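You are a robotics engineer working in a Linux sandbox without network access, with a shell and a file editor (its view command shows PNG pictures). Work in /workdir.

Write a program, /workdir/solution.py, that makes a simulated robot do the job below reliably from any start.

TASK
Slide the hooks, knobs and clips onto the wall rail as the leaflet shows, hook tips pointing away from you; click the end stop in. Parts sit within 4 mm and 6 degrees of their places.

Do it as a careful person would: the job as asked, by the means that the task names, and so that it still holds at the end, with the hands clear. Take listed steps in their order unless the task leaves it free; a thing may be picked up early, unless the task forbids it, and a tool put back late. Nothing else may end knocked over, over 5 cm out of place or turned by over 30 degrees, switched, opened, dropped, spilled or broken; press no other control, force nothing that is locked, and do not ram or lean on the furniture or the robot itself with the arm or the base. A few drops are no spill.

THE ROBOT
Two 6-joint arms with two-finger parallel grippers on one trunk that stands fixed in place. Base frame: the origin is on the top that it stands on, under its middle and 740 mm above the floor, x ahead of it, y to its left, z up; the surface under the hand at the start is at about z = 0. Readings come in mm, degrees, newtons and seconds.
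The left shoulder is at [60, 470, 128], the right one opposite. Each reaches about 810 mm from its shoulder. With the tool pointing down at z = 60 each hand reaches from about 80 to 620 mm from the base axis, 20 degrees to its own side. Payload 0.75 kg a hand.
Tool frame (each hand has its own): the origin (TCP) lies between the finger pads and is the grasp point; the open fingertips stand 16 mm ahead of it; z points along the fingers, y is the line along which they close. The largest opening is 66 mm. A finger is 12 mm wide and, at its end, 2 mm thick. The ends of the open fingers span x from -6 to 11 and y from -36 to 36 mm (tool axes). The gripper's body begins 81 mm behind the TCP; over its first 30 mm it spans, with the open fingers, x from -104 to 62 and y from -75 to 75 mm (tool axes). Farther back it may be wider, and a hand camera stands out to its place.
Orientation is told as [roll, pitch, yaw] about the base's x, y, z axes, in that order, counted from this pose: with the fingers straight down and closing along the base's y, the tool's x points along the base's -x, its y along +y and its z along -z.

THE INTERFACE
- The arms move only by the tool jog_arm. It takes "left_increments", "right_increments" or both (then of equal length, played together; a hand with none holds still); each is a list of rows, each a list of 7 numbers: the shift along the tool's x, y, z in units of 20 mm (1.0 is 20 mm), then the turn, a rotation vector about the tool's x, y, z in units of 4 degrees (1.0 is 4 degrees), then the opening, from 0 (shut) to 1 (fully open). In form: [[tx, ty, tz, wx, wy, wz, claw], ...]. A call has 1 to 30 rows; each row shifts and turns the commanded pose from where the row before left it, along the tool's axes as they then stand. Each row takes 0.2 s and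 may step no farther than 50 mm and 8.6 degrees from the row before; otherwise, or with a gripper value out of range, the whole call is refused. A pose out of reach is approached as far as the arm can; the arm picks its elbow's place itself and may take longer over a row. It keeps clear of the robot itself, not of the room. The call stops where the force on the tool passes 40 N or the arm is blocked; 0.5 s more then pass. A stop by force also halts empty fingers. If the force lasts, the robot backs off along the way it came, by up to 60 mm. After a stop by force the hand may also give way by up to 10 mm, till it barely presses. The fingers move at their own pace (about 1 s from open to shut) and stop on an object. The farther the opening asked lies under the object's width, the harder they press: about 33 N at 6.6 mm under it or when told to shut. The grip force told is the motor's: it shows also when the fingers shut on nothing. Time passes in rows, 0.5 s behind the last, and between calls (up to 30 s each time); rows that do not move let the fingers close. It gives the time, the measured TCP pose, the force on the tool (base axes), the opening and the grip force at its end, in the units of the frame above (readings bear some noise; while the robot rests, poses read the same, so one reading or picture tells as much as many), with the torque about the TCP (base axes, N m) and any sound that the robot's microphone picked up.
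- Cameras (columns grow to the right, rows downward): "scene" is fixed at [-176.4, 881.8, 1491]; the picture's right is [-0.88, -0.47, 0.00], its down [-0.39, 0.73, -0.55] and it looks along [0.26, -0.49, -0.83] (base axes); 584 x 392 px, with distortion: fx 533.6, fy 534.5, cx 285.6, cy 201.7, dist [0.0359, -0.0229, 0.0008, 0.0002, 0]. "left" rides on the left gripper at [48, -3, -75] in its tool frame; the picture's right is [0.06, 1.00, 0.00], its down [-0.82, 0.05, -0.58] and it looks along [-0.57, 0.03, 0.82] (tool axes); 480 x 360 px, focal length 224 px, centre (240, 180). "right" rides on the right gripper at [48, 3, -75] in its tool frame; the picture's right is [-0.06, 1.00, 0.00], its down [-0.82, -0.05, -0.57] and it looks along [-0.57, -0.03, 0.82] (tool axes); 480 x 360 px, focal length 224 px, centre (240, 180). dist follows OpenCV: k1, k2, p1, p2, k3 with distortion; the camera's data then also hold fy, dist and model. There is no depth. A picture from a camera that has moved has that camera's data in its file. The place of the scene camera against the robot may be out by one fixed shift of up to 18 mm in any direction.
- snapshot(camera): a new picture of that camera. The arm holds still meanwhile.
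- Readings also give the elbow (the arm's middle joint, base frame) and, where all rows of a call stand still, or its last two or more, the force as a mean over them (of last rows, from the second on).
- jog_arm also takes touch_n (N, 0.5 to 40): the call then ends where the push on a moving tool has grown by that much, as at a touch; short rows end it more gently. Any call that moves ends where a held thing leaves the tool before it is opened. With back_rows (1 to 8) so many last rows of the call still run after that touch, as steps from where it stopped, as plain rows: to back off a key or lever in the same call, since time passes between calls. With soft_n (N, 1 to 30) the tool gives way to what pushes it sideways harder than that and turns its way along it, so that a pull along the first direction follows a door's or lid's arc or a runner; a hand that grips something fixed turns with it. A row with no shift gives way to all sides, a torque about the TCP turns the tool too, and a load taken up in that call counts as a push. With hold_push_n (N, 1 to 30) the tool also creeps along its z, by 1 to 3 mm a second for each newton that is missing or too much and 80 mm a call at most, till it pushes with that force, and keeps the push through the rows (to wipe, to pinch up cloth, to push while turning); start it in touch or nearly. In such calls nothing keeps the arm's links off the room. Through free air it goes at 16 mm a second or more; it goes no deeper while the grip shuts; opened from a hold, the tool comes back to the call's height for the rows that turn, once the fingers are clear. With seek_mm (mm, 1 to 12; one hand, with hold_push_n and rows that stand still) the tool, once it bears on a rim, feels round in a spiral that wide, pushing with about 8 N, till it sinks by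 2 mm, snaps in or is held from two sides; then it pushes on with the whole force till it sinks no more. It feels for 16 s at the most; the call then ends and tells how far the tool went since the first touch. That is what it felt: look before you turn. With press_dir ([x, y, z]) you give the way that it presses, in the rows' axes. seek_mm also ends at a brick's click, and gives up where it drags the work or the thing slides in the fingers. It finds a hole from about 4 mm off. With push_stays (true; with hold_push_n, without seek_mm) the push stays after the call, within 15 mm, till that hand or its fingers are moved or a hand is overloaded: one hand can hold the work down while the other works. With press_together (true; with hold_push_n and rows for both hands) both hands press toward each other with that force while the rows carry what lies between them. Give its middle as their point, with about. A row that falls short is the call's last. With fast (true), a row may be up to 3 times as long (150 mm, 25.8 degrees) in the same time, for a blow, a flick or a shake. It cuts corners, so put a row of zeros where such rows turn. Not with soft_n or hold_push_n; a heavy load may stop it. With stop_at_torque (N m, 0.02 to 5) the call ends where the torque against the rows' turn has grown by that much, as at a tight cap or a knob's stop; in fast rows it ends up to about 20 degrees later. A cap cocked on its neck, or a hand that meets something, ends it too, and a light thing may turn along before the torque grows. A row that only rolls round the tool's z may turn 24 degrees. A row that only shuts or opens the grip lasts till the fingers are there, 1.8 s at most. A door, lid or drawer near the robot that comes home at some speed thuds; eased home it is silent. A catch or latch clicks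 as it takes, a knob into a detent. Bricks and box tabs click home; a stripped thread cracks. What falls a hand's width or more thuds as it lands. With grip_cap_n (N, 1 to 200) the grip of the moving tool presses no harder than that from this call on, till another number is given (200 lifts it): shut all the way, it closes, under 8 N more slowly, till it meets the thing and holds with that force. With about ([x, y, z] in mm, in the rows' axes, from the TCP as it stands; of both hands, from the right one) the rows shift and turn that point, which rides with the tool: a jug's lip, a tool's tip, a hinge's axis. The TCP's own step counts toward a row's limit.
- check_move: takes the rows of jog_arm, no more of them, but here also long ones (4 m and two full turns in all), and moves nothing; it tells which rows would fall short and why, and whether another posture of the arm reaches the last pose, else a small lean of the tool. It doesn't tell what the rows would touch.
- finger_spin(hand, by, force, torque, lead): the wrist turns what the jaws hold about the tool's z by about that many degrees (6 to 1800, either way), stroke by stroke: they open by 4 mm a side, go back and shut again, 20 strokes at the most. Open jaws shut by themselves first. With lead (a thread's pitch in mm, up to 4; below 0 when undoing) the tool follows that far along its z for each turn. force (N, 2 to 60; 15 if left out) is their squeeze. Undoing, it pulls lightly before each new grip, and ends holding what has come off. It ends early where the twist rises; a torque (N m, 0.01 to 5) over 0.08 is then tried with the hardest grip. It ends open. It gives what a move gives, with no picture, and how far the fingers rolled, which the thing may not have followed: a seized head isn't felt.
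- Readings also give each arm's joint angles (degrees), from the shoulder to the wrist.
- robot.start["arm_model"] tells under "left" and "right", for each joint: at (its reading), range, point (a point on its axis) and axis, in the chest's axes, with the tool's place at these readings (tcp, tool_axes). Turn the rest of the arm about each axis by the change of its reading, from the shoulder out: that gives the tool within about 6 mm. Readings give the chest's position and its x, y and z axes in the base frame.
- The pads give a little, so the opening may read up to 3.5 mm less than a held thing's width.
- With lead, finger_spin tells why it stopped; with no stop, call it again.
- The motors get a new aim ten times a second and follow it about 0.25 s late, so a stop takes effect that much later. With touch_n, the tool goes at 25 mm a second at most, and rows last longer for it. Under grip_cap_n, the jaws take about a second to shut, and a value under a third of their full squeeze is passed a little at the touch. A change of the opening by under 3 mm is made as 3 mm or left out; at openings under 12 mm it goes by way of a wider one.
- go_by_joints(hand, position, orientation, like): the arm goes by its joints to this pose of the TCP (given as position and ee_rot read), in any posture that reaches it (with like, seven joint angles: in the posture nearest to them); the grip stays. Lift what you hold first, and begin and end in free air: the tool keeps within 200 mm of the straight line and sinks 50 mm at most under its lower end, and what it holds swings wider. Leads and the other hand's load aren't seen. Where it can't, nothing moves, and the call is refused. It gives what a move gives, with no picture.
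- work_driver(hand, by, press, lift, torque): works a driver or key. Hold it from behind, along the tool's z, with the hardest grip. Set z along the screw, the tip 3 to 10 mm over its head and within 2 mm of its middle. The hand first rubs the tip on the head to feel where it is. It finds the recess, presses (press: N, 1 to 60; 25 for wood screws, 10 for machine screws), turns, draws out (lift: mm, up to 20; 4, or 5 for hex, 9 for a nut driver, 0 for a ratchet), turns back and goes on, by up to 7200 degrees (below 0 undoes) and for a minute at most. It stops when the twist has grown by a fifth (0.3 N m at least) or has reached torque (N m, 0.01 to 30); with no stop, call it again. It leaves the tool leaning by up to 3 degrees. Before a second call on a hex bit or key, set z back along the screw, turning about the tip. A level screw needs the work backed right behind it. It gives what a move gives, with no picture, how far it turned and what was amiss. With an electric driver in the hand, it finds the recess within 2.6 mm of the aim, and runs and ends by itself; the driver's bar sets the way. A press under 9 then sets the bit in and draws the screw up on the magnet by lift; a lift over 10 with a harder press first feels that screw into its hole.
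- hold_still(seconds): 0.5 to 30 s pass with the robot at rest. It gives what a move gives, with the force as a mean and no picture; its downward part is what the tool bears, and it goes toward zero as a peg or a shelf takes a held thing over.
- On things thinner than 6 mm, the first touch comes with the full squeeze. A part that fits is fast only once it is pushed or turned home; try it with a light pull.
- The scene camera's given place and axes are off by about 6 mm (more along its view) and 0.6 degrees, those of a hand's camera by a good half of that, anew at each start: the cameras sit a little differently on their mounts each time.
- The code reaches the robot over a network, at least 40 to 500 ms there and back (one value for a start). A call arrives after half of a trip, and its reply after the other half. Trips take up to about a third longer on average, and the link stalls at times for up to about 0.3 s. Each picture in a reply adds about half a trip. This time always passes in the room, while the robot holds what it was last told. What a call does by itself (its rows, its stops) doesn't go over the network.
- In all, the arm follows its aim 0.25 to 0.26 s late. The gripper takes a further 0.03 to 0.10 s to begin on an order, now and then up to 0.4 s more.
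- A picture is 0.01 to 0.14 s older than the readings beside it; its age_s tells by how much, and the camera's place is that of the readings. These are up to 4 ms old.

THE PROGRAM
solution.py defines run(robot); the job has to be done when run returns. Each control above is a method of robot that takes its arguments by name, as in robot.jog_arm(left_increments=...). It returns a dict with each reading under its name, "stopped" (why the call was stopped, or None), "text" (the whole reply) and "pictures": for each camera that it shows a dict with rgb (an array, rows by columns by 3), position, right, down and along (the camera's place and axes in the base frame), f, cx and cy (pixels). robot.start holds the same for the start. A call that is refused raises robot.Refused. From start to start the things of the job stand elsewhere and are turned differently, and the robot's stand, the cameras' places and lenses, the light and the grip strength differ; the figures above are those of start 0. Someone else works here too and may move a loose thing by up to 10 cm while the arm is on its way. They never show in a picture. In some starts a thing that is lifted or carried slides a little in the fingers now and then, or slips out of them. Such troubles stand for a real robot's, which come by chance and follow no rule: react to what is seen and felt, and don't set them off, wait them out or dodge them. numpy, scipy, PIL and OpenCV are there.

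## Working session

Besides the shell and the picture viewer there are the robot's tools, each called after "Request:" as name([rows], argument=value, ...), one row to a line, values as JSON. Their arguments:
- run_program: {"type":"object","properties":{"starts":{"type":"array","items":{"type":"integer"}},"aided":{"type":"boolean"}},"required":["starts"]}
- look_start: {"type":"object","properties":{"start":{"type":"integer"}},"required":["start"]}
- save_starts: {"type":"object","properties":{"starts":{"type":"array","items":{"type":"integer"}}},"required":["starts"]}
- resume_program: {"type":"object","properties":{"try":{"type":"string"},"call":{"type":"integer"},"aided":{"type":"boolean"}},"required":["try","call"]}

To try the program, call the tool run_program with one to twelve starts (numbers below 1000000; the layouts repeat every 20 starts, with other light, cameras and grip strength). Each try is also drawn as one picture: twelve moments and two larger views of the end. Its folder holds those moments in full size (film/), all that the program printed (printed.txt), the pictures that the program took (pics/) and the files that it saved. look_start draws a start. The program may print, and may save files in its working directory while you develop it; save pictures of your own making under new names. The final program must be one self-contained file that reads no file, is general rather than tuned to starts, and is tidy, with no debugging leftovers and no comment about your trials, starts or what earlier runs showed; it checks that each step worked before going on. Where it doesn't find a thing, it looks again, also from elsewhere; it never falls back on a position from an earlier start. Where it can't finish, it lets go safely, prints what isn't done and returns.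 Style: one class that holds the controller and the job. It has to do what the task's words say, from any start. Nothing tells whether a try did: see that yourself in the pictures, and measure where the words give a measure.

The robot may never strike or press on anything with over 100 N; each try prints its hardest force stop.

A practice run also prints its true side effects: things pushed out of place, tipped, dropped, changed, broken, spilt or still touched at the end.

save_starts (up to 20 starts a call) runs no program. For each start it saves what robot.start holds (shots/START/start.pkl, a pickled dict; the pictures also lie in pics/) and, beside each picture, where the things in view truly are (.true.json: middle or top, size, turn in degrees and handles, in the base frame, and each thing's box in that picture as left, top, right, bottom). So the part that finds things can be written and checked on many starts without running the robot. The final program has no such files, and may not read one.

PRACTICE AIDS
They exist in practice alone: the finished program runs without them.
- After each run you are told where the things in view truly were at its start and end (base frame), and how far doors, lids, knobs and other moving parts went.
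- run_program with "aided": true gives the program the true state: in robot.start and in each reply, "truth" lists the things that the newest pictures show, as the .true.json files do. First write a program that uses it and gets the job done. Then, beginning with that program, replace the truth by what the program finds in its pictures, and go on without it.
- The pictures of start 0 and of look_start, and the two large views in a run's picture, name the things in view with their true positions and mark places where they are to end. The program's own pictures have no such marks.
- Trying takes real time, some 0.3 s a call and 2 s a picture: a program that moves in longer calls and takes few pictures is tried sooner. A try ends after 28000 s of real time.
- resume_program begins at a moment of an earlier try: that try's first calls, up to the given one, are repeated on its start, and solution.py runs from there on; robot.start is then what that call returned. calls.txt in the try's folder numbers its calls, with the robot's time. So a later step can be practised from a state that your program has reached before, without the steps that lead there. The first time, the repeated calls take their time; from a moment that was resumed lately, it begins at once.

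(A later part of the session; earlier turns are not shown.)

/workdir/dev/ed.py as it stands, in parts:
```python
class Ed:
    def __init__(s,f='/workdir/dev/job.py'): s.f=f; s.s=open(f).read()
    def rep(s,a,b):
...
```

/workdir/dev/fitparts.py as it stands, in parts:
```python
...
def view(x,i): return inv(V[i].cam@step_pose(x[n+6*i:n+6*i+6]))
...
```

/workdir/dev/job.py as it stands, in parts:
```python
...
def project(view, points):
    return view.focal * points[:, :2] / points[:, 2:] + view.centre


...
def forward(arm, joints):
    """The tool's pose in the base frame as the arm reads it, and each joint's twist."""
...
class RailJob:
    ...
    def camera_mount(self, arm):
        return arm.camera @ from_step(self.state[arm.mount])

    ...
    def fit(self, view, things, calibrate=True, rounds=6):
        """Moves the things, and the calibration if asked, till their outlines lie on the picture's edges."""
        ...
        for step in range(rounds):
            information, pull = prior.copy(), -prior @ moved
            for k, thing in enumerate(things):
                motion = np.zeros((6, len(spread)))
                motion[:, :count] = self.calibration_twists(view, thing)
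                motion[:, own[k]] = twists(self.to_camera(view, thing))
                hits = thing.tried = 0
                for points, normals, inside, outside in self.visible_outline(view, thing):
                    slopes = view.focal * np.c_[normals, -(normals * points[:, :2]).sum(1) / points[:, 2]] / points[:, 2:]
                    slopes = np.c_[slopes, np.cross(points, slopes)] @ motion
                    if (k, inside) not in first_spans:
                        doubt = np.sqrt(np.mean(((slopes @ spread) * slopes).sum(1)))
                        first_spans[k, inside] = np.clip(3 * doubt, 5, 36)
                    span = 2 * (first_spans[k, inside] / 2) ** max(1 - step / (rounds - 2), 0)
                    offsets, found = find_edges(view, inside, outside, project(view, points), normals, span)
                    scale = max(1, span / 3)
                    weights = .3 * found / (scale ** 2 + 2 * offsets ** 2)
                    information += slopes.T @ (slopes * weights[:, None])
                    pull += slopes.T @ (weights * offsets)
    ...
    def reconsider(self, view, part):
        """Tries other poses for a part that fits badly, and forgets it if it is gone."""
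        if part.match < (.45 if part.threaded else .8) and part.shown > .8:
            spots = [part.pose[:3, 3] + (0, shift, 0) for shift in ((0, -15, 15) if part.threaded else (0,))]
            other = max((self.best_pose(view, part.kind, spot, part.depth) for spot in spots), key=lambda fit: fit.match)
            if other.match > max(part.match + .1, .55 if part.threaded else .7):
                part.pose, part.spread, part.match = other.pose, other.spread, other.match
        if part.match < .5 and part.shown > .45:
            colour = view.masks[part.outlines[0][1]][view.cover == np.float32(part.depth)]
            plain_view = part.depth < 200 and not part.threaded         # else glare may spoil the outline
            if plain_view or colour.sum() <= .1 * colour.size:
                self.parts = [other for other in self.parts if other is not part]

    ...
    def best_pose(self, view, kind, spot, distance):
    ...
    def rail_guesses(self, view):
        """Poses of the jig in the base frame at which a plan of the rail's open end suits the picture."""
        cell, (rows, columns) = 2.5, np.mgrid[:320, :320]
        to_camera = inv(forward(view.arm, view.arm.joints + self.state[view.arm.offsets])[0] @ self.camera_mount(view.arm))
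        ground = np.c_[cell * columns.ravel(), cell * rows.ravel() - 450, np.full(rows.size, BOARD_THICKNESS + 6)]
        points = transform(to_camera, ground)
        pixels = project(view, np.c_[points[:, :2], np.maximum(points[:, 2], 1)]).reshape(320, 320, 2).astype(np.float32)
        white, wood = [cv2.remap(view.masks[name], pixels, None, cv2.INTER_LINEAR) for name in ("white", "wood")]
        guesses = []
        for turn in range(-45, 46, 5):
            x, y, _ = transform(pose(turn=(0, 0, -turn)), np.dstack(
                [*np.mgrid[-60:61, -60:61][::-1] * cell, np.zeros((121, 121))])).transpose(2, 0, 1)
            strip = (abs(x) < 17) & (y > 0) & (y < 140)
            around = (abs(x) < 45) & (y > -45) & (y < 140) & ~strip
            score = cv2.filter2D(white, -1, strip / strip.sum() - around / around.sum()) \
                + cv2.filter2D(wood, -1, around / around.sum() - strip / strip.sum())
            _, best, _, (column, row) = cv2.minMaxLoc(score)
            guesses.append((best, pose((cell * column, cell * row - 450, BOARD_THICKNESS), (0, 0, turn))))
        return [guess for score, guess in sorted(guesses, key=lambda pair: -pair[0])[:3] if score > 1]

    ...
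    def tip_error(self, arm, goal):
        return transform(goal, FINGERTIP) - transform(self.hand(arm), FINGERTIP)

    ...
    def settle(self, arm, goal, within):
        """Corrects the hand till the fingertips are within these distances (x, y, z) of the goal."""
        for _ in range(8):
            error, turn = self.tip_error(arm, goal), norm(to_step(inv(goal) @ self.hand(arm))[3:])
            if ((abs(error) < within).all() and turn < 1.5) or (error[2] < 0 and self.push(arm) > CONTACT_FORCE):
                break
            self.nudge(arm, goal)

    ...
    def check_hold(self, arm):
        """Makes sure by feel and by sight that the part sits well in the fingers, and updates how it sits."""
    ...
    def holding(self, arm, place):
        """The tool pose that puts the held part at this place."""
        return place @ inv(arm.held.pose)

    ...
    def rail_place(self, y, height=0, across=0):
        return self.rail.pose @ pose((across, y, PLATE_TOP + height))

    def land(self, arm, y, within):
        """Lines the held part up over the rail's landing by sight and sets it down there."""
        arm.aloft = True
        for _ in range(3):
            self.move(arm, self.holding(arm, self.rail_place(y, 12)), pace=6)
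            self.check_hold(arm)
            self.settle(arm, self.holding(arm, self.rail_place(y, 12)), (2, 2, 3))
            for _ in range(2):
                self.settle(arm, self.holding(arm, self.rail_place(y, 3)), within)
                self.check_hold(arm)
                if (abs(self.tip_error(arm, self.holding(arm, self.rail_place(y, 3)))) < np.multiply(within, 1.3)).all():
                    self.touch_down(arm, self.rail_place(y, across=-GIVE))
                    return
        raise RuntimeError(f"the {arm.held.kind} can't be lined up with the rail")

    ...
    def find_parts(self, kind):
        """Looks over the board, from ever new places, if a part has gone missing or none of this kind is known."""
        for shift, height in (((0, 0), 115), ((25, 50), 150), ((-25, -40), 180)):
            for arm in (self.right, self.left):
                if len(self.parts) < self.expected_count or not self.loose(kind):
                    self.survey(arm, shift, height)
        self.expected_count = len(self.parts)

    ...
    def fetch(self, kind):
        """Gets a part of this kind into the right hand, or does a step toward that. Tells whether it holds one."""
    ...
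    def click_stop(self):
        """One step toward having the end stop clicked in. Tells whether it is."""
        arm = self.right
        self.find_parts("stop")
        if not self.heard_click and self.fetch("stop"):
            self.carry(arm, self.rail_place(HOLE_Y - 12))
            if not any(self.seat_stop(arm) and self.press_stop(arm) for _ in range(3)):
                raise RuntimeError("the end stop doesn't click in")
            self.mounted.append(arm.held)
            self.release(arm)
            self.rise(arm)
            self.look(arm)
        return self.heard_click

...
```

View /workdir/m0.png

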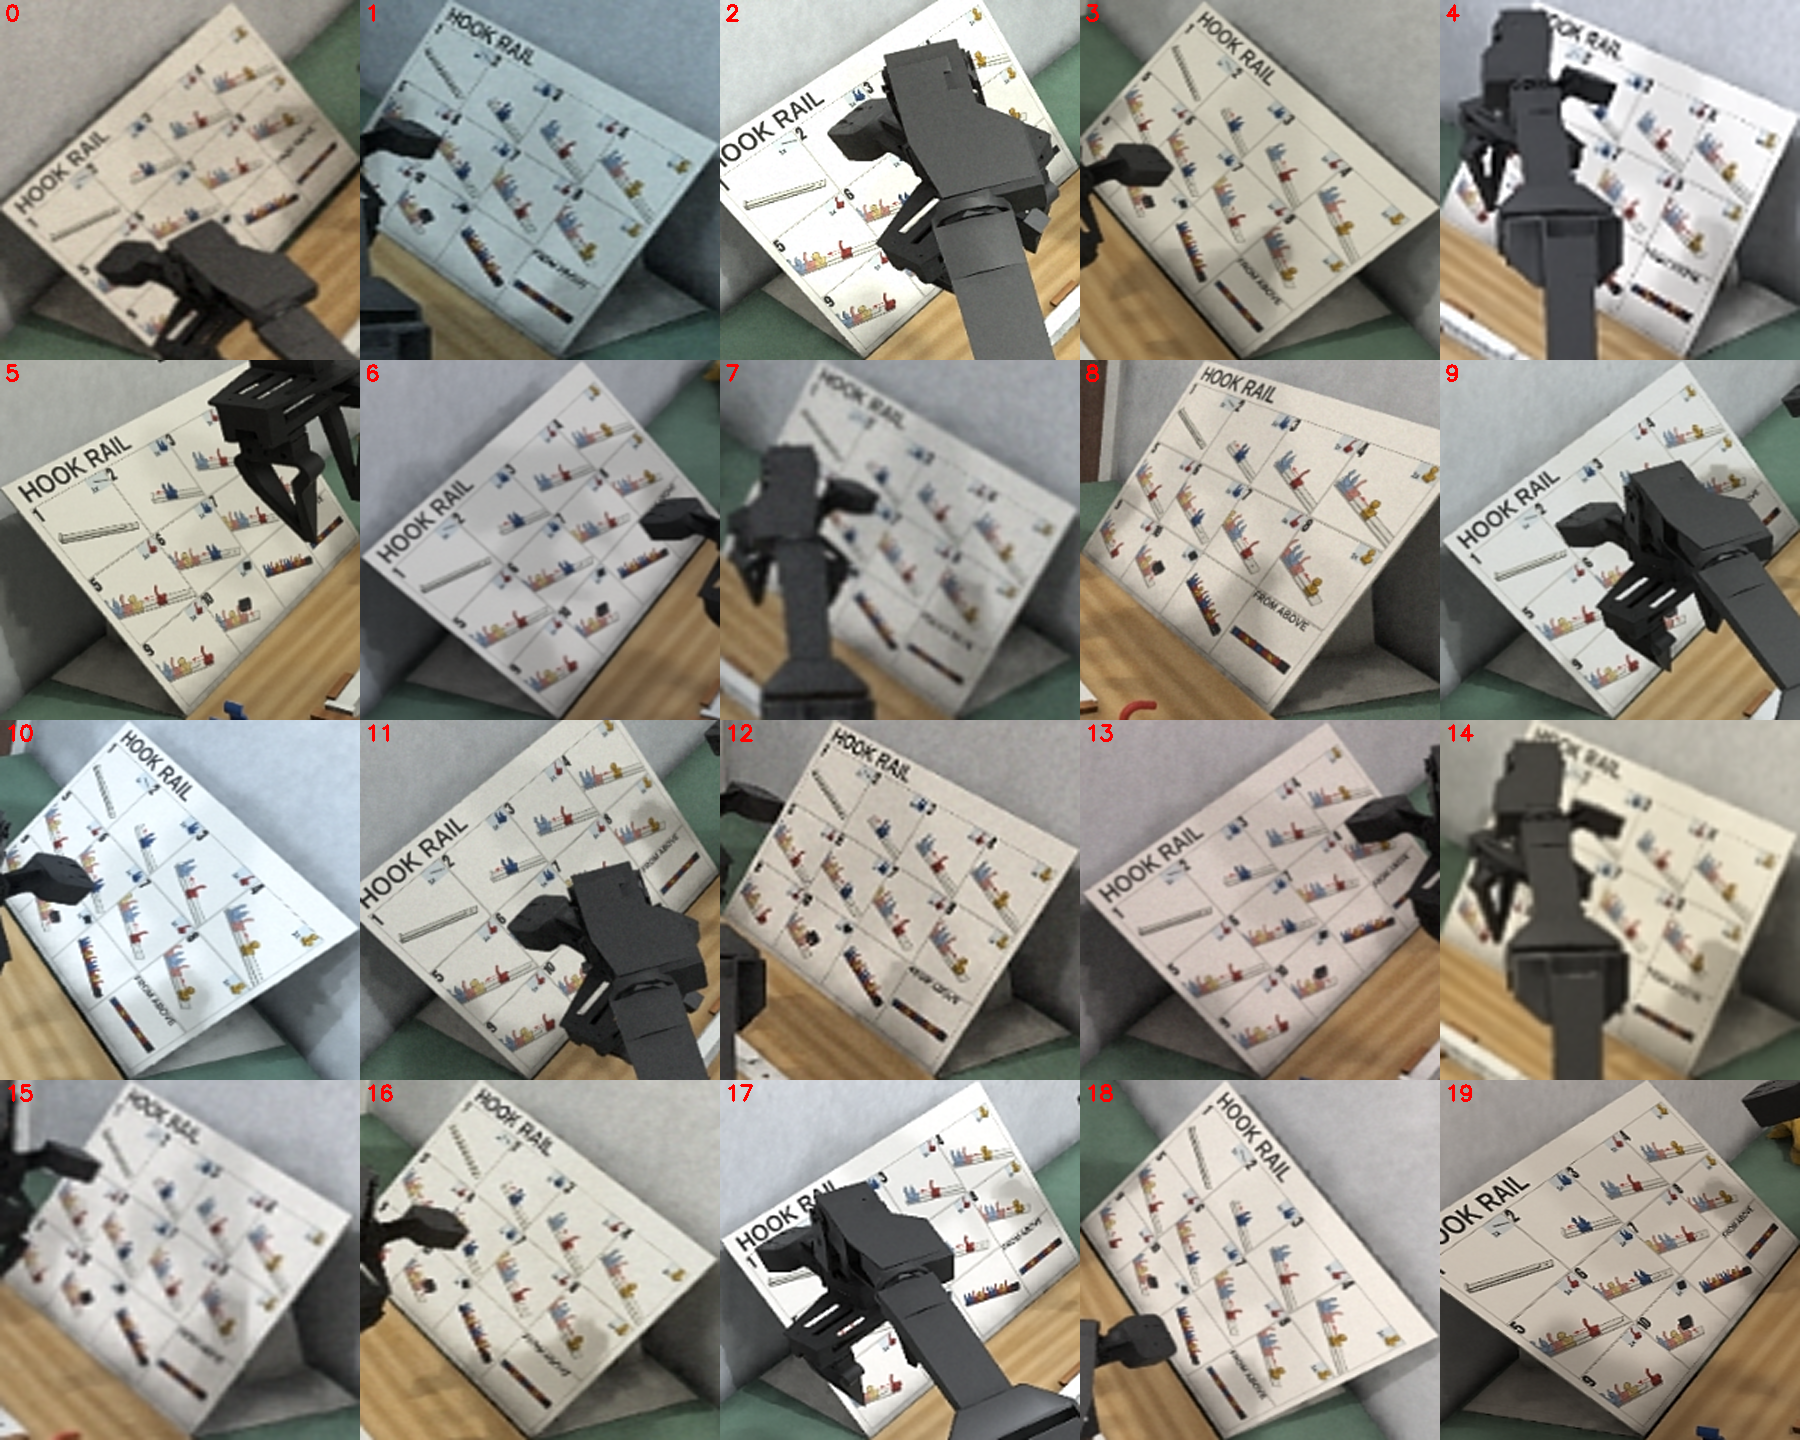

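```bash
cd /workdir && cat dev/ed.py && python - <<'E'
p='dev/job.py'; s=open(p).read()
def rep(a,b):
    global s
    assert s.count(a)==1,(s.count(a),a)
    s=s.replace(a,b)
rep('''                    slopes = view.focal * np.c_[normals, -(normals * points[:, :2]).sum(1) / points[:, 2]] / points[:, 2:]
                    slopes = np.c_[slopes, np.cross(points, slopes)] @ motion
''','''                    slopes = np.c_[normals, -(normals * points[:, :2]).sum(1) / points[:, 2]] / points[:, 2:]
                    slopes = view.focal * np.c_[slopes, np.cross(points, slopes)] @ motion
''')
rep('''            other = max((self.best_pose(view, part.kind, spot, part.depth) for spot in spots), key=lambda fit: fit.match)
''','''            trials = [self.best_pose(view, part.kind, spot, part.depth) for spot in spots]
            other = max(trials, key=lambda trial: trial.match)
''')
rep('''        to_camera = inv(forward(view.arm, view.arm.joints + self.state[view.arm.offsets])[0] @ self.camera_mount(view.arm))
''','''        arm = view.arm
        to_camera = inv(forward(arm, arm.joints + self.state[arm.offsets])[0] @ self.camera_mount(arm))
''')
rep('''        pixels = project(view, np.c_[points[:, :2], np.maximum(points[:, 2], 1)]).reshape(320, 320, 2).astype(np.float32)
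''','''        points[:, 2] = np.maximum(points[:, 2], 1)
        pixels = project(view, points).reshape(320, 320, 2).astype(np.float32)
''')
rep('''                self.settle(arm, self.holding(arm, self.rail_place(y, 3)), within)
                self.check_hold(arm)
                if (abs(self.tip_error(arm, self.holding(arm, self.rail_place(y, 3)))) < np.multiply(within, 1.3)).all():
''','''                self.settle(arm, self.holding(arm, self.rail_place(y, 3)), within)
                self.check_hold(arm)
                error = self.tip_error(arm, self.holding(arm, self.rail_place(y, 3)))
                if (abs(error) < np.multiply(within, 1.3)).all():
''')
rep('''        arm = self.right
        self.find_parts("stop")
        if not self.heard_click and self.fetch("stop"):
''','''        if self.heard_click:
            return True
        arm = self.right
        self.find_parts("stop")
        if self.fetch("stop"):
''')
open(p,'w').write(s)
E
cp dev/job.py solution.py && python -c "import solution" && awk 'length>120' solution.py | wc -l
```

```text
class Ed:
    def __init__(s,f='/workdir/dev/job.py'): s.f=f; s.s=open(f).read()
    def rep(s,a,b):
        assert s.s.count(a)==1,(s.s.count(a),a)
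        s.s=s.s.replace(a,b)
    def cut(s,a,b,new):
        assert s.s.count(a)==1,(s.s.count(a),a)
        i=s.s.index(a); j=s.s.index(b,i+1); s.s=s.s[:i]+new+s.s[j:]
    def save(s): open(s.f,'w').write(s.s)
0
```

Request:
run_program(starts=[100,101,102,103,104,105,106,107,108,109,110,111])

```text
start 100: the program ran to its end; ended at 844 s after 627 calls; force stops 0; side effects: none; picture: runs/025_start100/film.png
truly, at the start (base frame, mm): broom clip middle [455.0, 320.0, 48.0], turned -90.0 degrees; sliding hook middle [292.0, -170.0, 47.0], turned -90.0 degrees; sliding knob middle [310.0, 395.0, 43.0], turned -90.0 degrees; sliding hook middle [387.0, -245.0, 47.0], turned -90.0 degrees; broom clip middle [310.0, 320.0, 48.0], turned -90.0 degrees; sliding hook middle [387.0, -170.0, 47.0], turned -90.0 degrees; sliding knob middle [290.0, -245.0, 43.0], turned -90.0 degrees; sliding hook middle [457.0, 395.0, 47.0], turned -90.0 degrees; end stop middle [475.0, -207.0, 30.0], turned -90.0 degrees; wall rail middle [375.0, 75.0, 31.0], turned -90.0 degrees; hook rail jig board middle [375.0, 75.0, 17.0], turned -90.0 degrees; hook rail leaflet middle [648.0, 68.0, 133.0], turned -90.0 degrees
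truly, at the end (base frame, mm): broom clip middle [375.0, 76.0, 53.0], turned -90.0 degrees; sliding hook middle [377.0, 114.0, 52.0], turned -90.0 degrees; sliding knob middle [374.0, 146.0, 48.0], turned -90.0 degrees; sliding hook middle [378.0, 38.0, 52.0], turned -90.0 degrees; broom clip middle [374.0, 216.0, 53.0], turned -90.0 degrees; sliding hook middle [376.0, 178.0, 52.0], turned -90.0 degrees; sliding knob middle [376.0, 6.0, 48.0], turned -90.0 degrees; sliding hook middle [378.0, -26.0, 52.0], turned -90.0 degrees; end stop middle [376.0, -68.0, 31.0], turned -90.0 degrees; folded yellow t-shirt middle [315.0, -472.0, 31.0], turned -89.0 degrees; folded yellow t-shirt middle [325.0, -468.0, 10.0], turned -91.0 degrees; wall rail middle [375.0, 76.0, 31.0], turned -90.0 degrees; yellow t-shirt middle [610.0, -466.0, 28.0], its own corners (two of the hem, then the upper outer ends) [[547.0, -448.0, 2.0], [576.0, -535.0, 2.0], [606.0, -562.0, 1.0], [566.0, -383.0, 1.0]], the middle of its top edge [710.0, -487.0, 2.0], 20% lying open; hook rail jig board middle [375.0, 75.0, 17.0], turned -90.0 degrees
Trying again: the clip isn't seen in the fingers
Done: all parts are on the rail and the end stop has clicked in.

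start 101: the program ran to its end; ended at 820 s after 624 calls; force stops 0; side effects: none; picture: runs/025_start101/film.png
truly, at the start (base frame, mm): broom clip middle [455.0, 320.0, 48.0], turned -90.0 degrees; sliding hook middle [292.0, -170.0, 47.0], turned -90.0 degrees; sliding knob middle [310.0, 395.0, 43.0], turned -90.0 degrees; sliding hook middle [387.0, -245.0, 47.0], turned -90.0 degrees; broom clip middle [310.0, 320.0, 48.0], turned -90.0 degrees; sliding hook middle [387.0, -170.0, 47.0], turned -90.0 degrees; sliding knob middle [290.0, -245.0, 43.0], turned -90.0 degrees; sliding hook middle [457.0, 395.0, 47.0], turned -90.0 degrees; end stop middle [475.0, -207.0, 30.0], turned -90.0 degrees; wall rail middle [375.0, 75.0, 31.0], turned -90.0 degrees; hook rail jig board middle [375.0, 75.0, 17.0], turned -90.0 degrees; hook rail leaflet middle [641.0, 128.0, 133.0], turned -90.0 degrees
truly, at the end (base frame, mm): broom clip middle [375.0, 75.0, 53.0], turned -90.0 degrees; sliding hook middle [377.0, 113.0, 52.0], turned -90.0 degrees; sliding knob middle [375.0, 145.0, 48.0], turned -90.0 degrees; sliding hook middle [377.0, 37.0, 52.0], turned -90.0 degrees; broom clip middle [375.0, 215.0, 53.0], turned -90.0 degrees; sliding hook middle [377.0, 177.0, 52.0], turned -90.0 degrees; sliding knob middle [375.0, 5.0, 48.0], turned -90.0 degrees; sliding hook middle [377.0, -27.0, 52.0], turned -90.0 degrees; end stop middle [375.0, -68.0, 31.0], turned -90.0 degrees; folded yellow t-shirt middle [315.0, -472.0, 31.0], turned -89.0 degrees; folded yellow t-shirt middle [325.0, -468.0, 10.0], turned -91.0 degrees; wall rail middle [375.0, 75.0, 31.0], turned -90.0 degrees; yellow t-shirt middle [610.0, -466.0, 28.0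], its own corners (two of the hem, then the upper outer ends) [[547.0, -448.0, 2.0], [576.0, -535.0, 2.0], [606.0, -562.0, 1.0], [566.0, -384.0, 1.0]], the middle of its top edge [710.0, -487.0, 2.0], 20% lying open; hook rail jig board middle [375.0, 76.0, 17.0], turned -90.0 degrees; hook rail leaflet middle [641.0, 128.0, 133.0], turned -90.0 degrees
Trying again: the hook isn't where it was
Done: all parts are on the rail and the end stop has clicked in.

start 102: the program ran to its end; ended at 857 s after 686 calls; force stops 0; side effects: none; picture: runs/025_start102/film.png
truly, at the start (base frame, mm): broom clip middle [455.0, 370.0, 48.0], turned -90.0 degrees; sliding hook middle [292.0, -120.0, 47.0], turned -90.0 degrees; sliding knob middle [310.0, 445.0, 43.0], turned -90.0 degrees; sliding hook middle [387.0, -195.0, 47.0], turned -90.0 degrees; broom clip middle [310.0, 370.0, 48.0], turned -90.0 degrees; sliding hook middle [387.0, -120.0, 47.0], turned -90.0 degrees; sliding knob middle [290.0, -195.0, 43.0], turned -90.0 degrees; sliding hook middle [457.0, 445.0, 47.0], turned -90.0 degrees; end stop middle [475.0, -157.0, 30.0], turned -90.0 degrees; folded yellow t-shirt middle [315.0, -422.0, 31.0], turned -89.0 degrees; folded yellow t-shirt middle [325.0, -418.0, 10.0], turned -91.0 degrees; yellow t-shirt middle [610.0, -416.0, 28.0], its own corners (two of the hem, then the upper outer ends) [[547.0, -398.0, 2.0], [576.0, -485.0, 2.0], [606.0, -512.0, 1.0], [566.0, -334.0, 1.0]], the middle of its top edge [710.0, -437.0, 2.0], 20% lying open; wall rail middle [375.0, 125.0, 31.0], turned -90.0 degrees; hook rail jig board middle [375.0, 125.0, 17.0], turned -90.0 degrees
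truly, at the end (base frame, mm): broom clip middle [374.0, 125.0, 53.0], turned -90.0 degrees; sliding hook middle [377.0, 163.0, 52.0], turned -90.0 degrees; sliding knob middle [374.0, 195.0, 48.0], turned -90.0 degrees; sliding hook middle [377.0, 87.0, 52.0], turned -90.0 degrees; broom clip middle [374.0, 265.0, 53.0], turned -90.0 degrees; sliding hook middle [377.0, 227.0, 52.0], turned -90.0 degrees; sliding knob middle [374.0, 55.0, 48.0], turned -90.0 degrees; sliding hook middle [377.0, 23.0, 52.0], turned -90.0 degrees; end stop middle [375.0, -19.0, 31.0], turned -90.0 degrees; folded yellow t-shirt middle [315.0, -422.0, 31.0], turned -89.0 degrees; folded yellow t-shirt middle [325.0, -418.0, 10.0], turned -91.0 degrees; wall rail middle [375.0, 125.0, 31.0], turned -90.0 degrees; hook rail jig board middle [375.0, 125.0, 17.0], turned -90.0 degrees; yellow t-shirt middle [610.0, -416.0, 28.0], its own corners (two of the hem, then the upper outer ends) [[547.0, -398.0, 2.0], [576.0, -485.0, 2.0], [606.0, -512.0, 1.0], [566.0, -334.0, 1.0]], the middle of its top edge [710.0, -437.0, 2.0], 20% lying open; hook rail leaflet middle [640.0, 125.0, 133.0], turned -90.0 degrees
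Trying again: the clip isn't seen in the fingers
Trying again: the hook has slid in the fingers
Done: all parts are on the rail and the end stop has clicked in.

start 103: the program ran to its end; ended at 830 s after 582 calls; force stops 0; side effects: none; picture: runs/025_start103/film.png
truly, at the start (base frame, mm): broom clip middle [455.0, 270.0, 48.0], turned -90.0 degrees; sliding hook middle [292.0, -220.0, 47.0], turned -90.0 degrees; sliding knob middle [310.0, 345.0, 43.0], turned -90.0 degrees; sliding hook middle [387.0, -295.0, 47.0], turned -90.0 degrees; broom clip middle [310.0, 270.0, 48.0], turned -90.0 degrees; sliding hook middle [387.0, -220.0, 47.0], turned -90.0 degrees; sliding knob middle [290.0, -295.0, 43.0], turned -90.0 degrees; sliding hook middle [457.0, 345.0, 47.0], turned -90.0 degrees; end stop middle [475.0, -257.0, 30.0], turned -90.0 degrees; wall rail middle [375.0, 25.0, 31.0], turned -90.0 degrees; hook rail jig board middle [375.0, 25.0, 17.0], turned -90.0 degrees; hook rail leaflet middle [640.0, 25.0, 133.0], turned -90.0 degrees
truly, at the end (base frame, mm): broom clip middle [374.0, 26.0, 53.0], turned -90.0 degrees; sliding hook middle [376.0, 64.0, 52.0], turned -90.0 degrees; sliding knob middle [374.0, 96.0, 48.0], turned -90.0 degrees; sliding hook middle [378.0, -12.0, 52.0], turned -90.0 degrees; broom clip middle [373.0, 166.0, 53.0], turned -90.0 degrees; sliding hook middle [376.0, 128.0, 52.0], turned -90.0 degrees; sliding knob middle [375.0, -44.0, 48.0], turned -90.0 degrees; sliding hook middle [378.0, -76.0, 52.0], turned -90.0 degrees; end stop middle [376.0, -117.0, 31.0], turned -90.0 degrees; folded yellow t-shirt middle [315.0, -522.0, 31.0], turned -89.0 degrees; folded yellow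 t-shirt middle [325.0, -518.0, 10.0], turned -91.0 degrees; yellow t-shirt middle [610.0, -516.0, 28.0], its own corners (two of the hem, then the upper outer ends) [[547.0, -498.0, 2.0], [576.0, -585.0, 2.0], [606.0, -612.0, 1.0], [566.0, -433.0, 1.0]], the middle of its top edge [710.0, -537.0, 2.0], 20% lying open; wall rail middle [375.0, 26.0, 31.0], turned -90.0 degrees; hook rail jig board middle [374.0, 26.0, 17.0], turned -90.0 degrees
Done: all parts are on the rail and the end stop has clicked in.

start 104: the program ran to its end; ended at 858 s after 634 calls; force stops 0; side effects: none; picture: runs/025_start104/film.png
truly, at the start (base frame, mm): broom clip middle [455.0, 320.0, 48.0], turned -90.0 degrees; sliding hook middle [292.0, -170.0, 47.0], turned -90.0 degrees; sliding knob middle [310.0, 395.0, 43.0], turned -90.0 degrees; sliding hook middle [387.0, -245.0, 47.0], turned -90.0 degrees; broom clip middle [310.0, 320.0, 48.0], turned -90.0 degrees; sliding hook middle [387.0, -170.0, 47.0], turned -90.0 degrees; sliding knob middle [290.0, -245.0, 43.0], turned -90.0 degrees; sliding hook middle [457.0, 395.0, 47.0], turned -90.0 degrees; end stop middle [475.0, -207.0, 30.0], turned -90.0 degrees; wall rail middle [375.0, 75.0, 31.0], turned -90.0 degrees; hook rail jig board middle [375.0, 75.0, 17.0], turned -90.0 degrees; hook rail leaflet middle [640.0, 75.0, 133.0], turned -90.0 degrees
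truly, at the end (base frame, mm): broom clip middle [375.0, 75.0, 53.0], turned -90.0 degrees; sliding hook middle [377.0, 113.0, 52.0], turned -90.0 degrees; sliding knob middle [375.0, 145.0, 48.0], turned -90.0 degrees; sliding hook middle [377.0, 37.0, 52.0], turned -90.0 degrees; broom clip middle [374.0, 215.0, 53.0], turned -90.0 degrees; sliding hook middle [377.0, 177.0, 52.0], turned -90.0 degrees; sliding knob middle [376.0, 5.0, 48.0], turned -90.0 degrees; sliding hook middle [378.0, -27.0, 52.0], turned -90.0 degrees; end stop middle [376.0, -68.0, 31.0], turned -90.0 degrees; folded yellow t-shirt middle [315.0, -472.0, 31.0], turned -89.0 degrees; folded yellow t-shirt middle [325.0, -468.0, 10.0], turned -91.0 degrees; wall rail middle [375.0, 75.0, 31.0], turned -90.0 degrees; yellow t-shirt middle [610.0, -466.0, 28.0], its own corners (two of the hem, then the upper outer ends) [[547.0, -448.0, 2.0], [576.0, -535.0, 2.0], [606.0, -562.0, 1.0], [566.0, -384.0, 1.0]], the middle of its top edge [710.0, -487.0, 2.0], 20% lying open; hook rail jig board middle [375.0, 75.0, 17.0], turned -90.0 degrees; hook rail leaflet middle [640.0, 75.0, 133.0], turned -90.0 degrees
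Trying again: the knob isn't gripped across its base
Done: all parts are on the rail and the end stop has clicked in.

start 105: the program ran to its end; ended at 830 s after 641 calls; force stops 0; side effects: none; picture: runs/025_start105/film.png
truly, at the start (base frame, mm): broom clip middle [455.0, 370.0, 48.0], turned -90.0 degrees; sliding hook middle [292.0, -120.0, 47.0], turned -90.0 degrees; sliding knob middle [310.0, 445.0, 43.0], turned -90.0 degrees; sliding hook middle [387.0, -195.0, 47.0], turned -90.0 degrees; broom clip middle [310.0, 370.0, 48.0], turned -90.0 degrees; sliding hook middle [387.0, -120.0, 47.0], turned -90.0 degrees; sliding knob middle [290.0, -195.0, 43.0], turned -90.0 degrees; sliding hook middle [457.0, 445.0, 47.0], turned -90.0 degrees; end stop middle [475.0, -157.0, 30.0], turned -90.0 degrees; folded yellow t-shirt middle [315.0, -422.0, 31.0], turned -89.0 degrees; folded yellow t-shirt middle [325.0, -418.0, 10.0], turned -91.0 degrees; yellow t-shirt middle [610.0, -416.0, 28.0], its own corners (two of the hem, then the upper outer ends) [[547.0, -398.0, 2.0], [576.0, -485.0, 2.0], [606.0, -512.0, 1.0], [566.0, -334.0, 1.0]], the middle of its top edge [710.0, -437.0, 2.0], 20% lying open; wall rail middle [375.0, 125.0, 31.0], turned -90.0 degrees; hook rail jig board middle [375.0, 125.0, 17.0], turned -90.0 degrees; hook rail leaflet middle [640.0, 125.0, 133.0], turned -90.0 degrees
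truly, at the end (base frame, mm): broom clip middle [375.0, 125.0, 53.0], turned -90.0 degrees; sliding hook middle [377.0, 163.0, 52.0], turned -90.0 degrees; sliding knob middle [375.0, 195.0, 48.0], turned -90.0 degrees; sliding hook middle [377.0, 87.0, 52.0], turned -90.0 degrees; broom clip middle [375.0, 265.0, 53.0], turned -90.0 degrees; sliding hook middle [377.0, 227.0, 52.0], turned -90.0 degrees; sliding knob middle [374.0, 55.0, 48.0], turned -90.0 degrees; sliding hook middle [377.0, 23.0, 52.0], turned -90.0 degrees; end stop middle [375.0, -18.0, 31.0], turned -90.0 degrees; folded yellow t-shirt middle [315.0, -422.0, 31.0], turned -89.0 degrees; folded yellow t-shirt middle [325.0, -418.0, 10.0], turned -91.0 degrees; wall rail middle [375.0, 125.0, 31.0], turned -90.0 degrees; hook rail jig board middle [375.0, 125.0, 17.0], turned -90.0 degrees; yellow t-shirt middle [610.0, -416.0, 28.0], its own corners (two of the hem, then the upper outer ends) [[547.0, -398.0, 2.0], [576.0, -485.0, 2.0], [606.0, -512.0, 1.0], [566.0, -334.0, 1.0]], the middle of its top edge [710.0, -437.0, 2.0], 20% lying open; hook rail leaflet middle [640.0, 125.0, 133.0], turned -90.0 degrees
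Done: all parts are on the rail and the end stop has clicked in.

start 106: the program ran to its end; ended at 769 s after 610 calls; force stops 0; side effects: none; picture: runs/025_start106/film.png
truly, at the start (base frame, mm): broom clip middle [455.0, 270.0, 48.0], turned -90.0 degrees; sliding hook middle [292.0, -220.0, 47.0], turned -90.0 degrees; sliding knob middle [310.0, 345.0, 43.0], turned -90.0 degrees; sliding hook middle [387.0, -295.0, 47.0], turned -90.0 degrees; broom clip middle [310.0, 270.0, 48.0], turned -90.0 degrees; sliding hook middle [387.0, -220.0, 47.0], turned -90.0 degrees; sliding knob middle [290.0, -295.0, 43.0], turned -90.0 degrees; sliding hook middle [457.0, 345.0, 47.0], turned -90.0 degrees; end stop middle [475.0, -257.0, 30.0], turned -90.0 degrees; wall rail middle [375.0, 25.0, 31.0], turned -90.0 degrees; hook rail jig board middle [375.0, 25.0, 17.0], turned -90.0 degrees; hook rail leaflet middle [640.0, 25.0, 133.0], turned -90.0 degrees
truly, at the end (base frame, mm): broom clip middle [374.0, 26.0, 53.0], turned -90.0 degrees; sliding hook middle [377.0, 64.0, 52.0], turned -90.0 degrees; sliding knob middle [374.0, 96.0, 48.0], turned -90.0 degrees; sliding hook middle [377.0, -12.0, 52.0], turned -90.0 degrees; broom clip middle [374.0, 166.0, 53.0], turned -90.0 degrees; sliding hook middle [377.0, 128.0, 52.0], turned -90.0 degrees; sliding knob middle [375.0, -44.0, 48.0], turned -90.0 degrees; sliding hook middle [377.0, -76.0, 52.0], turned -90.0 degrees; end stop middle [375.0, -118.0, 31.0], turned -90.0 degrees; folded yellow t-shirt middle [315.0, -522.0, 31.0], turned -89.0 degrees; folded yellow t-shirt middle [325.0, -518.0, 10.0], turned -91.0 degrees; yellow t-shirt middle [610.0, -516.0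, 28.0], its own corners (two of the hem, then the upper outer ends) [[547.0, -498.0, 2.0], [576.0, -585.0, 2.0], [606.0, -612.0, 1.0], [566.0, -433.0, 1.0]], the middle of its top edge [710.0, -537.0, 2.0], 20% lying open; wall rail middle [375.0, 26.0, 31.0], turned -90.0 degrees; hook rail jig board middle [375.0, 26.0, 17.0], turned -90.0 degrees
Done: all parts are on the rail and the end stop has clicked in.

start 107: the program ran to its end; ended at 766 s after 620 calls; force stops 0; side effects: none; picture: runs/025_start107/film.png
truly, at the start (base frame, mm): broom clip middle [455.0, 320.0, 48.0], turned -90.0 degrees; sliding hook middle [292.0, -170.0, 47.0], turned -90.0 degrees; sliding knob middle [310.0, 395.0, 43.0], turned -90.0 degrees; sliding hook middle [387.0, -245.0, 47.0], turned -90.0 degrees; broom clip middle [310.0, 320.0, 48.0], turned -90.0 degrees; sliding hook middle [387.0, -170.0, 47.0], turned -90.0 degrees; sliding knob middle [290.0, -245.0, 43.0], turned -90.0 degrees; sliding hook middle [457.0, 395.0, 47.0], turned -90.0 degrees; end stop middle [475.0, -207.0, 30.0], turned -90.0 degrees; wall rail middle [375.0, 75.0, 31.0], turned -90.0 degrees; hook rail jig board middle [375.0, 75.0, 17.0], turned -90.0 degrees; hook rail leaflet middle [640.0, 75.0, 133.0], turned -90.0 degrees
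truly, at the end (base frame, mm): broom clip middle [375.0, 75.0, 53.0], turned -90.0 degrees; sliding hook middle [377.0, 113.0, 52.0], turned -90.0 degrees; sliding knob middle [375.0, 145.0, 48.0], turned -90.0 degrees; sliding hook middle [378.0, 37.0, 52.0], turned -90.0 degrees; broom clip middle [374.0, 215.0, 53.0], turned -90.0 degrees; sliding hook middle [377.0, 177.0, 52.0], turned -90.0 degrees; sliding knob middle [376.0, 5.0, 48.0], turned -90.0 degrees; sliding hook middle [377.0, -27.0, 52.0], turned -90.0 degrees; end stop middle [375.0, -68.0, 31.0], turned -90.0 degrees; folded yellow t-shirt middle [315.0, -472.0, 31.0], turned -89.0 degrees; folded yellow t-shirt middle [325.0, -468.0, 10.0], turned -91.0 degrees; wall rail middle [375.0, 75.0, 31.0], turned -90.0 degrees; yellow t-shirt middle [610.0, -466.0, 28.0], its own corners (two of the hem, then the upper outer ends) [[547.0, -448.0, 2.0], [576.0, -535.0, 2.0], [606.0, -562.0, 1.0], [566.0, -384.0, 1.0]], the middle of its top edge [710.0, -487.0, 2.0], 20% lying open; hook rail jig board middle [375.0, 75.0, 17.0], turned -90.0 degrees; hook rail leaflet middle [640.0, 75.0, 133.0], turned -90.0 degrees
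Trying again: the right arm was stopped: stopped in row 4 (right hand): the held thing left the tool; the commanded pose is now the measured one
Done: all parts are on the rail and the end stop has clicked in.

start 108: the program ran to its end; ended at 796 s after 582 calls; force stops 0; side effects: none; picture: runs/025_start108/film.png
truly, at the start (base frame, mm): broom clip middle [455.0, 270.0, 48.0], turned -90.0 degrees; sliding hook middle [292.0, -220.0, 47.0], turned -90.0 degrees; sliding knob middle [310.0, 345.0, 43.0], turned -90.0 degrees; sliding hook middle [387.0, -295.0, 47.0], turned -90.0 degrees; broom clip middle [310.0, 270.0, 48.0], turned -90.0 degrees; sliding hook middle [387.0, -220.0, 47.0], turned -90.0 degrees; sliding knob middle [290.0, -295.0, 43.0], turned -90.0 degrees; sliding hook middle [457.0, 345.0, 47.0], turned -90.0 degrees; end stop middle [475.0, -257.0, 30.0], turned -90.0 degrees; wall rail middle [375.0, 25.0, 31.0], turned -90.0 degrees; hook rail jig board middle [375.0, 25.0, 17.0], turned -90.0 degrees; hook rail leaflet middle [640.0, 25.0, 133.0], turned -90.0 degrees
truly, at the end (base frame, mm): broom clip middle [375.0, 26.0, 53.0], turned -90.0 degrees; sliding hook middle [377.0, 64.0, 52.0], turned -90.0 degrees; sliding knob middle [375.0, 96.0, 48.0], turned -90.0 degrees; sliding hook middle [377.0, -13.0, 52.0], turned -90.0 degrees; broom clip middle [375.0, 166.0, 53.0], turned -90.0 degrees; sliding hook middle [377.0, 128.0, 52.0], turned -90.0 degrees; sliding knob middle [375.0, -45.0, 48.0], turned -90.0 degrees; sliding hook middle [376.0, -77.0, 52.0], turned -90.0 degrees; end stop middle [375.0, -118.0, 31.0], turned -90.0 degrees; folded yellow t-shirt middle [315.0,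 -522.0, 31.0], turned -89.0 degrees; folded yellow t-shirt middle [325.0, -518.0, 10.0], turned -91.0 degrees; yellow t-shirt middle [610.0, -516.0, 28.0], its own corners (two of the hem, then the upper outer ends) [[547.0, -498.0, 2.0], [576.0, -585.0, 2.0], [606.0, -612.0, 1.0], [566.0, -434.0, 1.0]], the middle of its top edge [710.0, -537.0, 2.0], 20% lying open; wall rail middle [375.0, 26.0, 31.0], turned -90.0 degrees; hook rail jig board middle [375.0, 25.0, 17.0], turned -90.0 degrees
Trying again: the knob has slid in the fingers
Done: all parts are on the rail and the end stop has clicked in.

start 109: the program ran to its end; ended at 912 s after 579 calls; force stops 0; side effects: none; picture: runs/025_start109/film.png
truly, at the start (base frame, mm): broom clip middle [455.0, 320.0, 48.0], turned -90.0 degrees; sliding hook middle [292.0, -170.0, 47.0], turned -90.0 degrees; sliding knob middle [310.0, 395.0, 43.0], turned -90.0 degrees; sliding hook middle [387.0, -245.0, 47.0], turned -90.0 degrees; broom clip middle [310.0, 320.0, 48.0], turned -90.0 degrees; sliding hook middle [387.0, -170.0, 47.0], turned -90.0 degrees; sliding knob middle [290.0, -245.0, 43.0], turned -90.0 degrees; sliding hook middle [457.0, 395.0, 47.0], turned -90.0 degrees; end stop middle [475.0, -207.0, 30.0], turned -90.0 degrees; wall rail middle [375.0, 75.0, 31.0], turned -90.0 degrees; hook rail jig board middle [375.0, 75.0, 17.0], turned -90.0 degrees; hook rail leaflet middle [640.0, 75.0, 133.0], turned -90.0 degrees
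truly, at the end (base frame, mm): broom clip middle [375.0, 75.0, 53.0], turned -90.0 degrees; sliding hook middle [378.0, 114.0, 52.0], turned -90.0 degrees; sliding knob middle [375.0, 146.0, 48.0], turned -90.0 degrees; sliding hook middle [378.0, 37.0, 52.0], turned -90.0 degrees; broom clip middle [374.0, 216.0, 53.0], turned -90.0 degrees; sliding hook middle [378.0, 178.0, 52.0], turned -90.0 degrees; sliding knob middle [376.0, 5.0, 48.0], turned -90.0 degrees; sliding hook middle [378.0, -27.0, 52.0], turned -90.0 degrees; end stop middle [376.0, -68.0, 31.0], turned -90.0 degrees; folded yellow t-shirt middle [315.0, -472.0, 31.0], turned -89.0 degrees; folded yellow t-shirt middle [325.0, -468.0, 10.0], turned -91.0 degrees; wall rail middle [375.0, 76.0, 31.0], turned -90.0 degrees; yellow t-shirt middle [610.0, -466.0, 28.0], its own corners (two of the hem, then the upper outer ends) [[547.0, -448.0, 2.0], [576.0, -535.0, 2.0], [606.0, -562.0, 1.0], [566.0, -384.0, 1.0]], the middle of its top edge [710.0, -487.0, 2.0], 20% lying open; hook rail jig board middle [375.0, 75.0, 17.0], turned -90.0 degrees; hook rail leaflet middle [640.0, 75.0, 133.0], turned -90.0 degrees
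Done: all parts are on the rail and the end stop has clicked in.

start 110: the program ran to its end; ended at 730 s after 573 calls; force stops 0; side effects: none; picture: runs/025_start110/film.png
truly, at the start (base frame, mm): broom clip middle [455.0, 270.0, 48.0], turned -90.0 degrees; sliding hook middle [292.0, -220.0, 47.0], turned -90.0 degrees; sliding knob middle [310.0, 345.0, 43.0], turned -90.0 degrees; sliding hook middle [387.0, -295.0, 47.0], turned -90.0 degrees; broom clip middle [310.0, 270.0, 48.0], turned -90.0 degrees; sliding hook middle [387.0, -220.0, 47.0], turned -90.0 degrees; sliding knob middle [290.0, -295.0, 43.0], turned -90.0 degrees; sliding hook middle [457.0, 345.0, 47.0], turned -90.0 degrees; end stop middle [475.0, -257.0, 30.0], turned -90.0 degrees; wall rail middle [375.0, 25.0, 31.0], turned -90.0 degrees; hook rail jig board middle [375.0, 25.0, 17.0], turned -90.0 degrees; hook rail leaflet middle [640.0, 25.0, 133.0], turned -90.0 degrees
truly, at the end (base frame, mm): broom clip middle [375.0, 26.0, 53.0], turned -90.0 degrees; sliding hook middle [377.0, 64.0, 52.0], turned -90.0 degrees; sliding knob middle [375.0, 96.0, 48.0], turned -90.0 degrees; sliding hook middle [378.0, -12.0, 52.0], turned -90.0 degrees; broom clip middle [374.0, 166.0, 53.0], turned -90.0 degrees; sliding hook middle [377.0, 128.0, 52.0], turned -90.0 degrees; sliding knob middle [376.0, -44.0, 48.0], turned -90.0 degrees; sliding hook middle [378.0, -76.0, 52.0], turned -90.0 degrees; end stop middle [376.0, -118.0, 31.0], turned -90.0 degrees; folded yellow t-shirt middle [315.0, -522.0, 31.0], turned -89.0 degrees; folded yellow t-shirt middle [325.0, -518.0, 10.0], turned -91.0 degrees; yellow t-shirt middle [610.0, -516.0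, 28.0], its own corners (two of the hem, then the upper outer ends) [[547.0, -498.0, 2.0], [576.0, -585.0, 2.0], [606.0, -612.0, 1.0], [566.0, -434.0, 1.0]], the middle of its top edge [710.0, -537.0, 2.0], 20% lying open; wall rail middle [375.0, 26.0, 31.0], turned -90.0 degrees; hook rail jig board middle [375.0, 25.0, 17.0], turned -90.0 degrees
Done: all parts are on the rail and the end stop has clicked in.

start 111: the program ran to its end; ended at 803 s after 605 calls; force stops 0; side effects: none; picture: runs/025_start111/film.png
truly, at the start (base frame, mm): broom clip middle [455.0, 320.0, 48.0], turned -90.0 degrees; sliding hook middle [292.0, -170.0, 47.0], turned -90.0 degrees; sliding knob middle [310.0, 395.0, 43.0], turned -90.0 degrees; sliding hook middle [387.0, -245.0, 47.0], turned -90.0 degrees; broom clip middle [310.0, 320.0, 48.0], turned -90.0 degrees; sliding hook middle [387.0, -170.0, 47.0], turned -90.0 degrees; sliding knob middle [290.0, -245.0, 43.0], turned -90.0 degrees; sliding hook middle [457.0, 395.0, 47.0], turned -90.0 degrees; end stop middle [475.0, -207.0, 30.0], turned -90.0 degrees; wall rail middle [375.0, 75.0, 31.0], turned -90.0 degrees; hook rail jig board middle [375.0, 75.0, 17.0], turned -90.0 degrees; hook rail leaflet middle [640.0, 75.0, 133.0], turned -90.0 degrees
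truly, at the end (base frame, mm): broom clip middle [375.0, 76.0, 53.0], turned -90.0 degrees; sliding hook middle [377.0, 114.0, 52.0], turned -90.0 degrees; sliding knob middle [375.0, 146.0, 48.0], turned -90.0 degrees; sliding hook middle [377.0, 38.0, 52.0], turned -90.0 degrees; broom clip middle [374.0, 216.0, 53.0], turned -90.0 degrees; sliding hook middle [377.0, 178.0, 52.0], turned -90.0 degrees; sliding knob middle [376.0, 6.0, 48.0], turned -90.0 degrees; sliding hook middle [378.0, -27.0, 52.0], turned -90.0 degrees; end stop middle [376.0, -68.0, 31.0], turned -90.0 degrees; folded yellow t-shirt middle [315.0, -472.0, 31.0], turned -89.0 degrees; folded yellow t-shirt middle [325.0, -468.0, 10.0], turned -91.0 degrees; wall rail middle [375.0, 76.0, 31.0], turned -90.0 degrees; yellow t-shirt middle [610.0, -466.0, 28.0], its own corners (two of the hem, then the upper outer ends) [[547.0, -448.0, 2.0], [576.0, -535.0, 2.0], [606.0, -562.0, 1.0], [566.0, -383.0, 1.0]], the middle of its top edge [710.0, -487.0, 2.0], 20% lying open; hook rail jig board middle [375.0, 75.0, 17.0], turned -90.0 degrees; hook rail leaflet middle [640.0, 75.0, 133.0], turned -90.0 degrees
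Trying again: the hook isn't where it was
Done: all parts are on the rail and the end stop has clicked in.
```

```bash
cd /workdir && cmp dev/job.py solution.py && echo same && cp dev/job.py dev/job_v6.py && ls runs | tail -13 && ls runs/025_start107 runs/025_start107/film && for r in runs/025_*; do echo "== $r"; grep -v '^truly' $r/printed.txt | cut -c1-200; done
```

```text
same
024_start51
025_start100
025_start101
025_start102
025_start103
025_start104
025_start105
025_start106
025_start107
025_start108
025_start109
025_start110
025_start111
runs/025_start107:
calls.txt
film
film.png
pics
printed.txt
solution.py

runs/025_start107/film:
00_0s.png
01_41s.png
02_65s.png
03_101s.png
04_131s.png
05_188s.png
06_236s.png
07_336s.png
08_416s.png
09_578s.png
10_678s.png
11_766s.png
== runs/025_start100
Trying again: the clip isn't seen in the fingers
Done: all parts are on the rail and the end stop has clicked in.
== runs/025_start101
Trying again: the hook isn't where it was
Done: all parts are on the rail and the end stop has clicked in.
== runs/025_start102
Trying again: the clip isn't seen in the fingers
Trying again: the hook has slid in the fingers
Done: all parts are on the rail and the end stop has clicked in.
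== runs/025_start103
Done: all parts are on the rail and the end stop has clicked in.
== runs/025_start104
Trying again: the knob isn't gripped across its base
Done: all parts are on the rail and the end stop has clicked in.
== runs/025_start105
Done: all parts are on the rail and the end stop has clicked in.
== runs/025_start106
Done: all parts are on the rail and the end stop has clicked in.
== runs/025_start107
Trying again: the right arm was stopped: stopped in row 4 (right hand): the held thing left the tool; the commanded pose is now the measured one
Done: all parts are on the rail and the end stop has clicked in.
== runs/025_start108
Trying again: the knob has slid in the fingers
Done: all parts are on the rail and the end stop has clicked in.
== runs/025_start109
Done: all parts are on the rail and the end stop has clicked in.
== runs/025_start110
Done: all parts are on the rail and the end stop has clicked in.
== runs/025_start111
Trying again: the hook isn't where it was
Done: all parts are on the rail and the end stop has clicked in.
```

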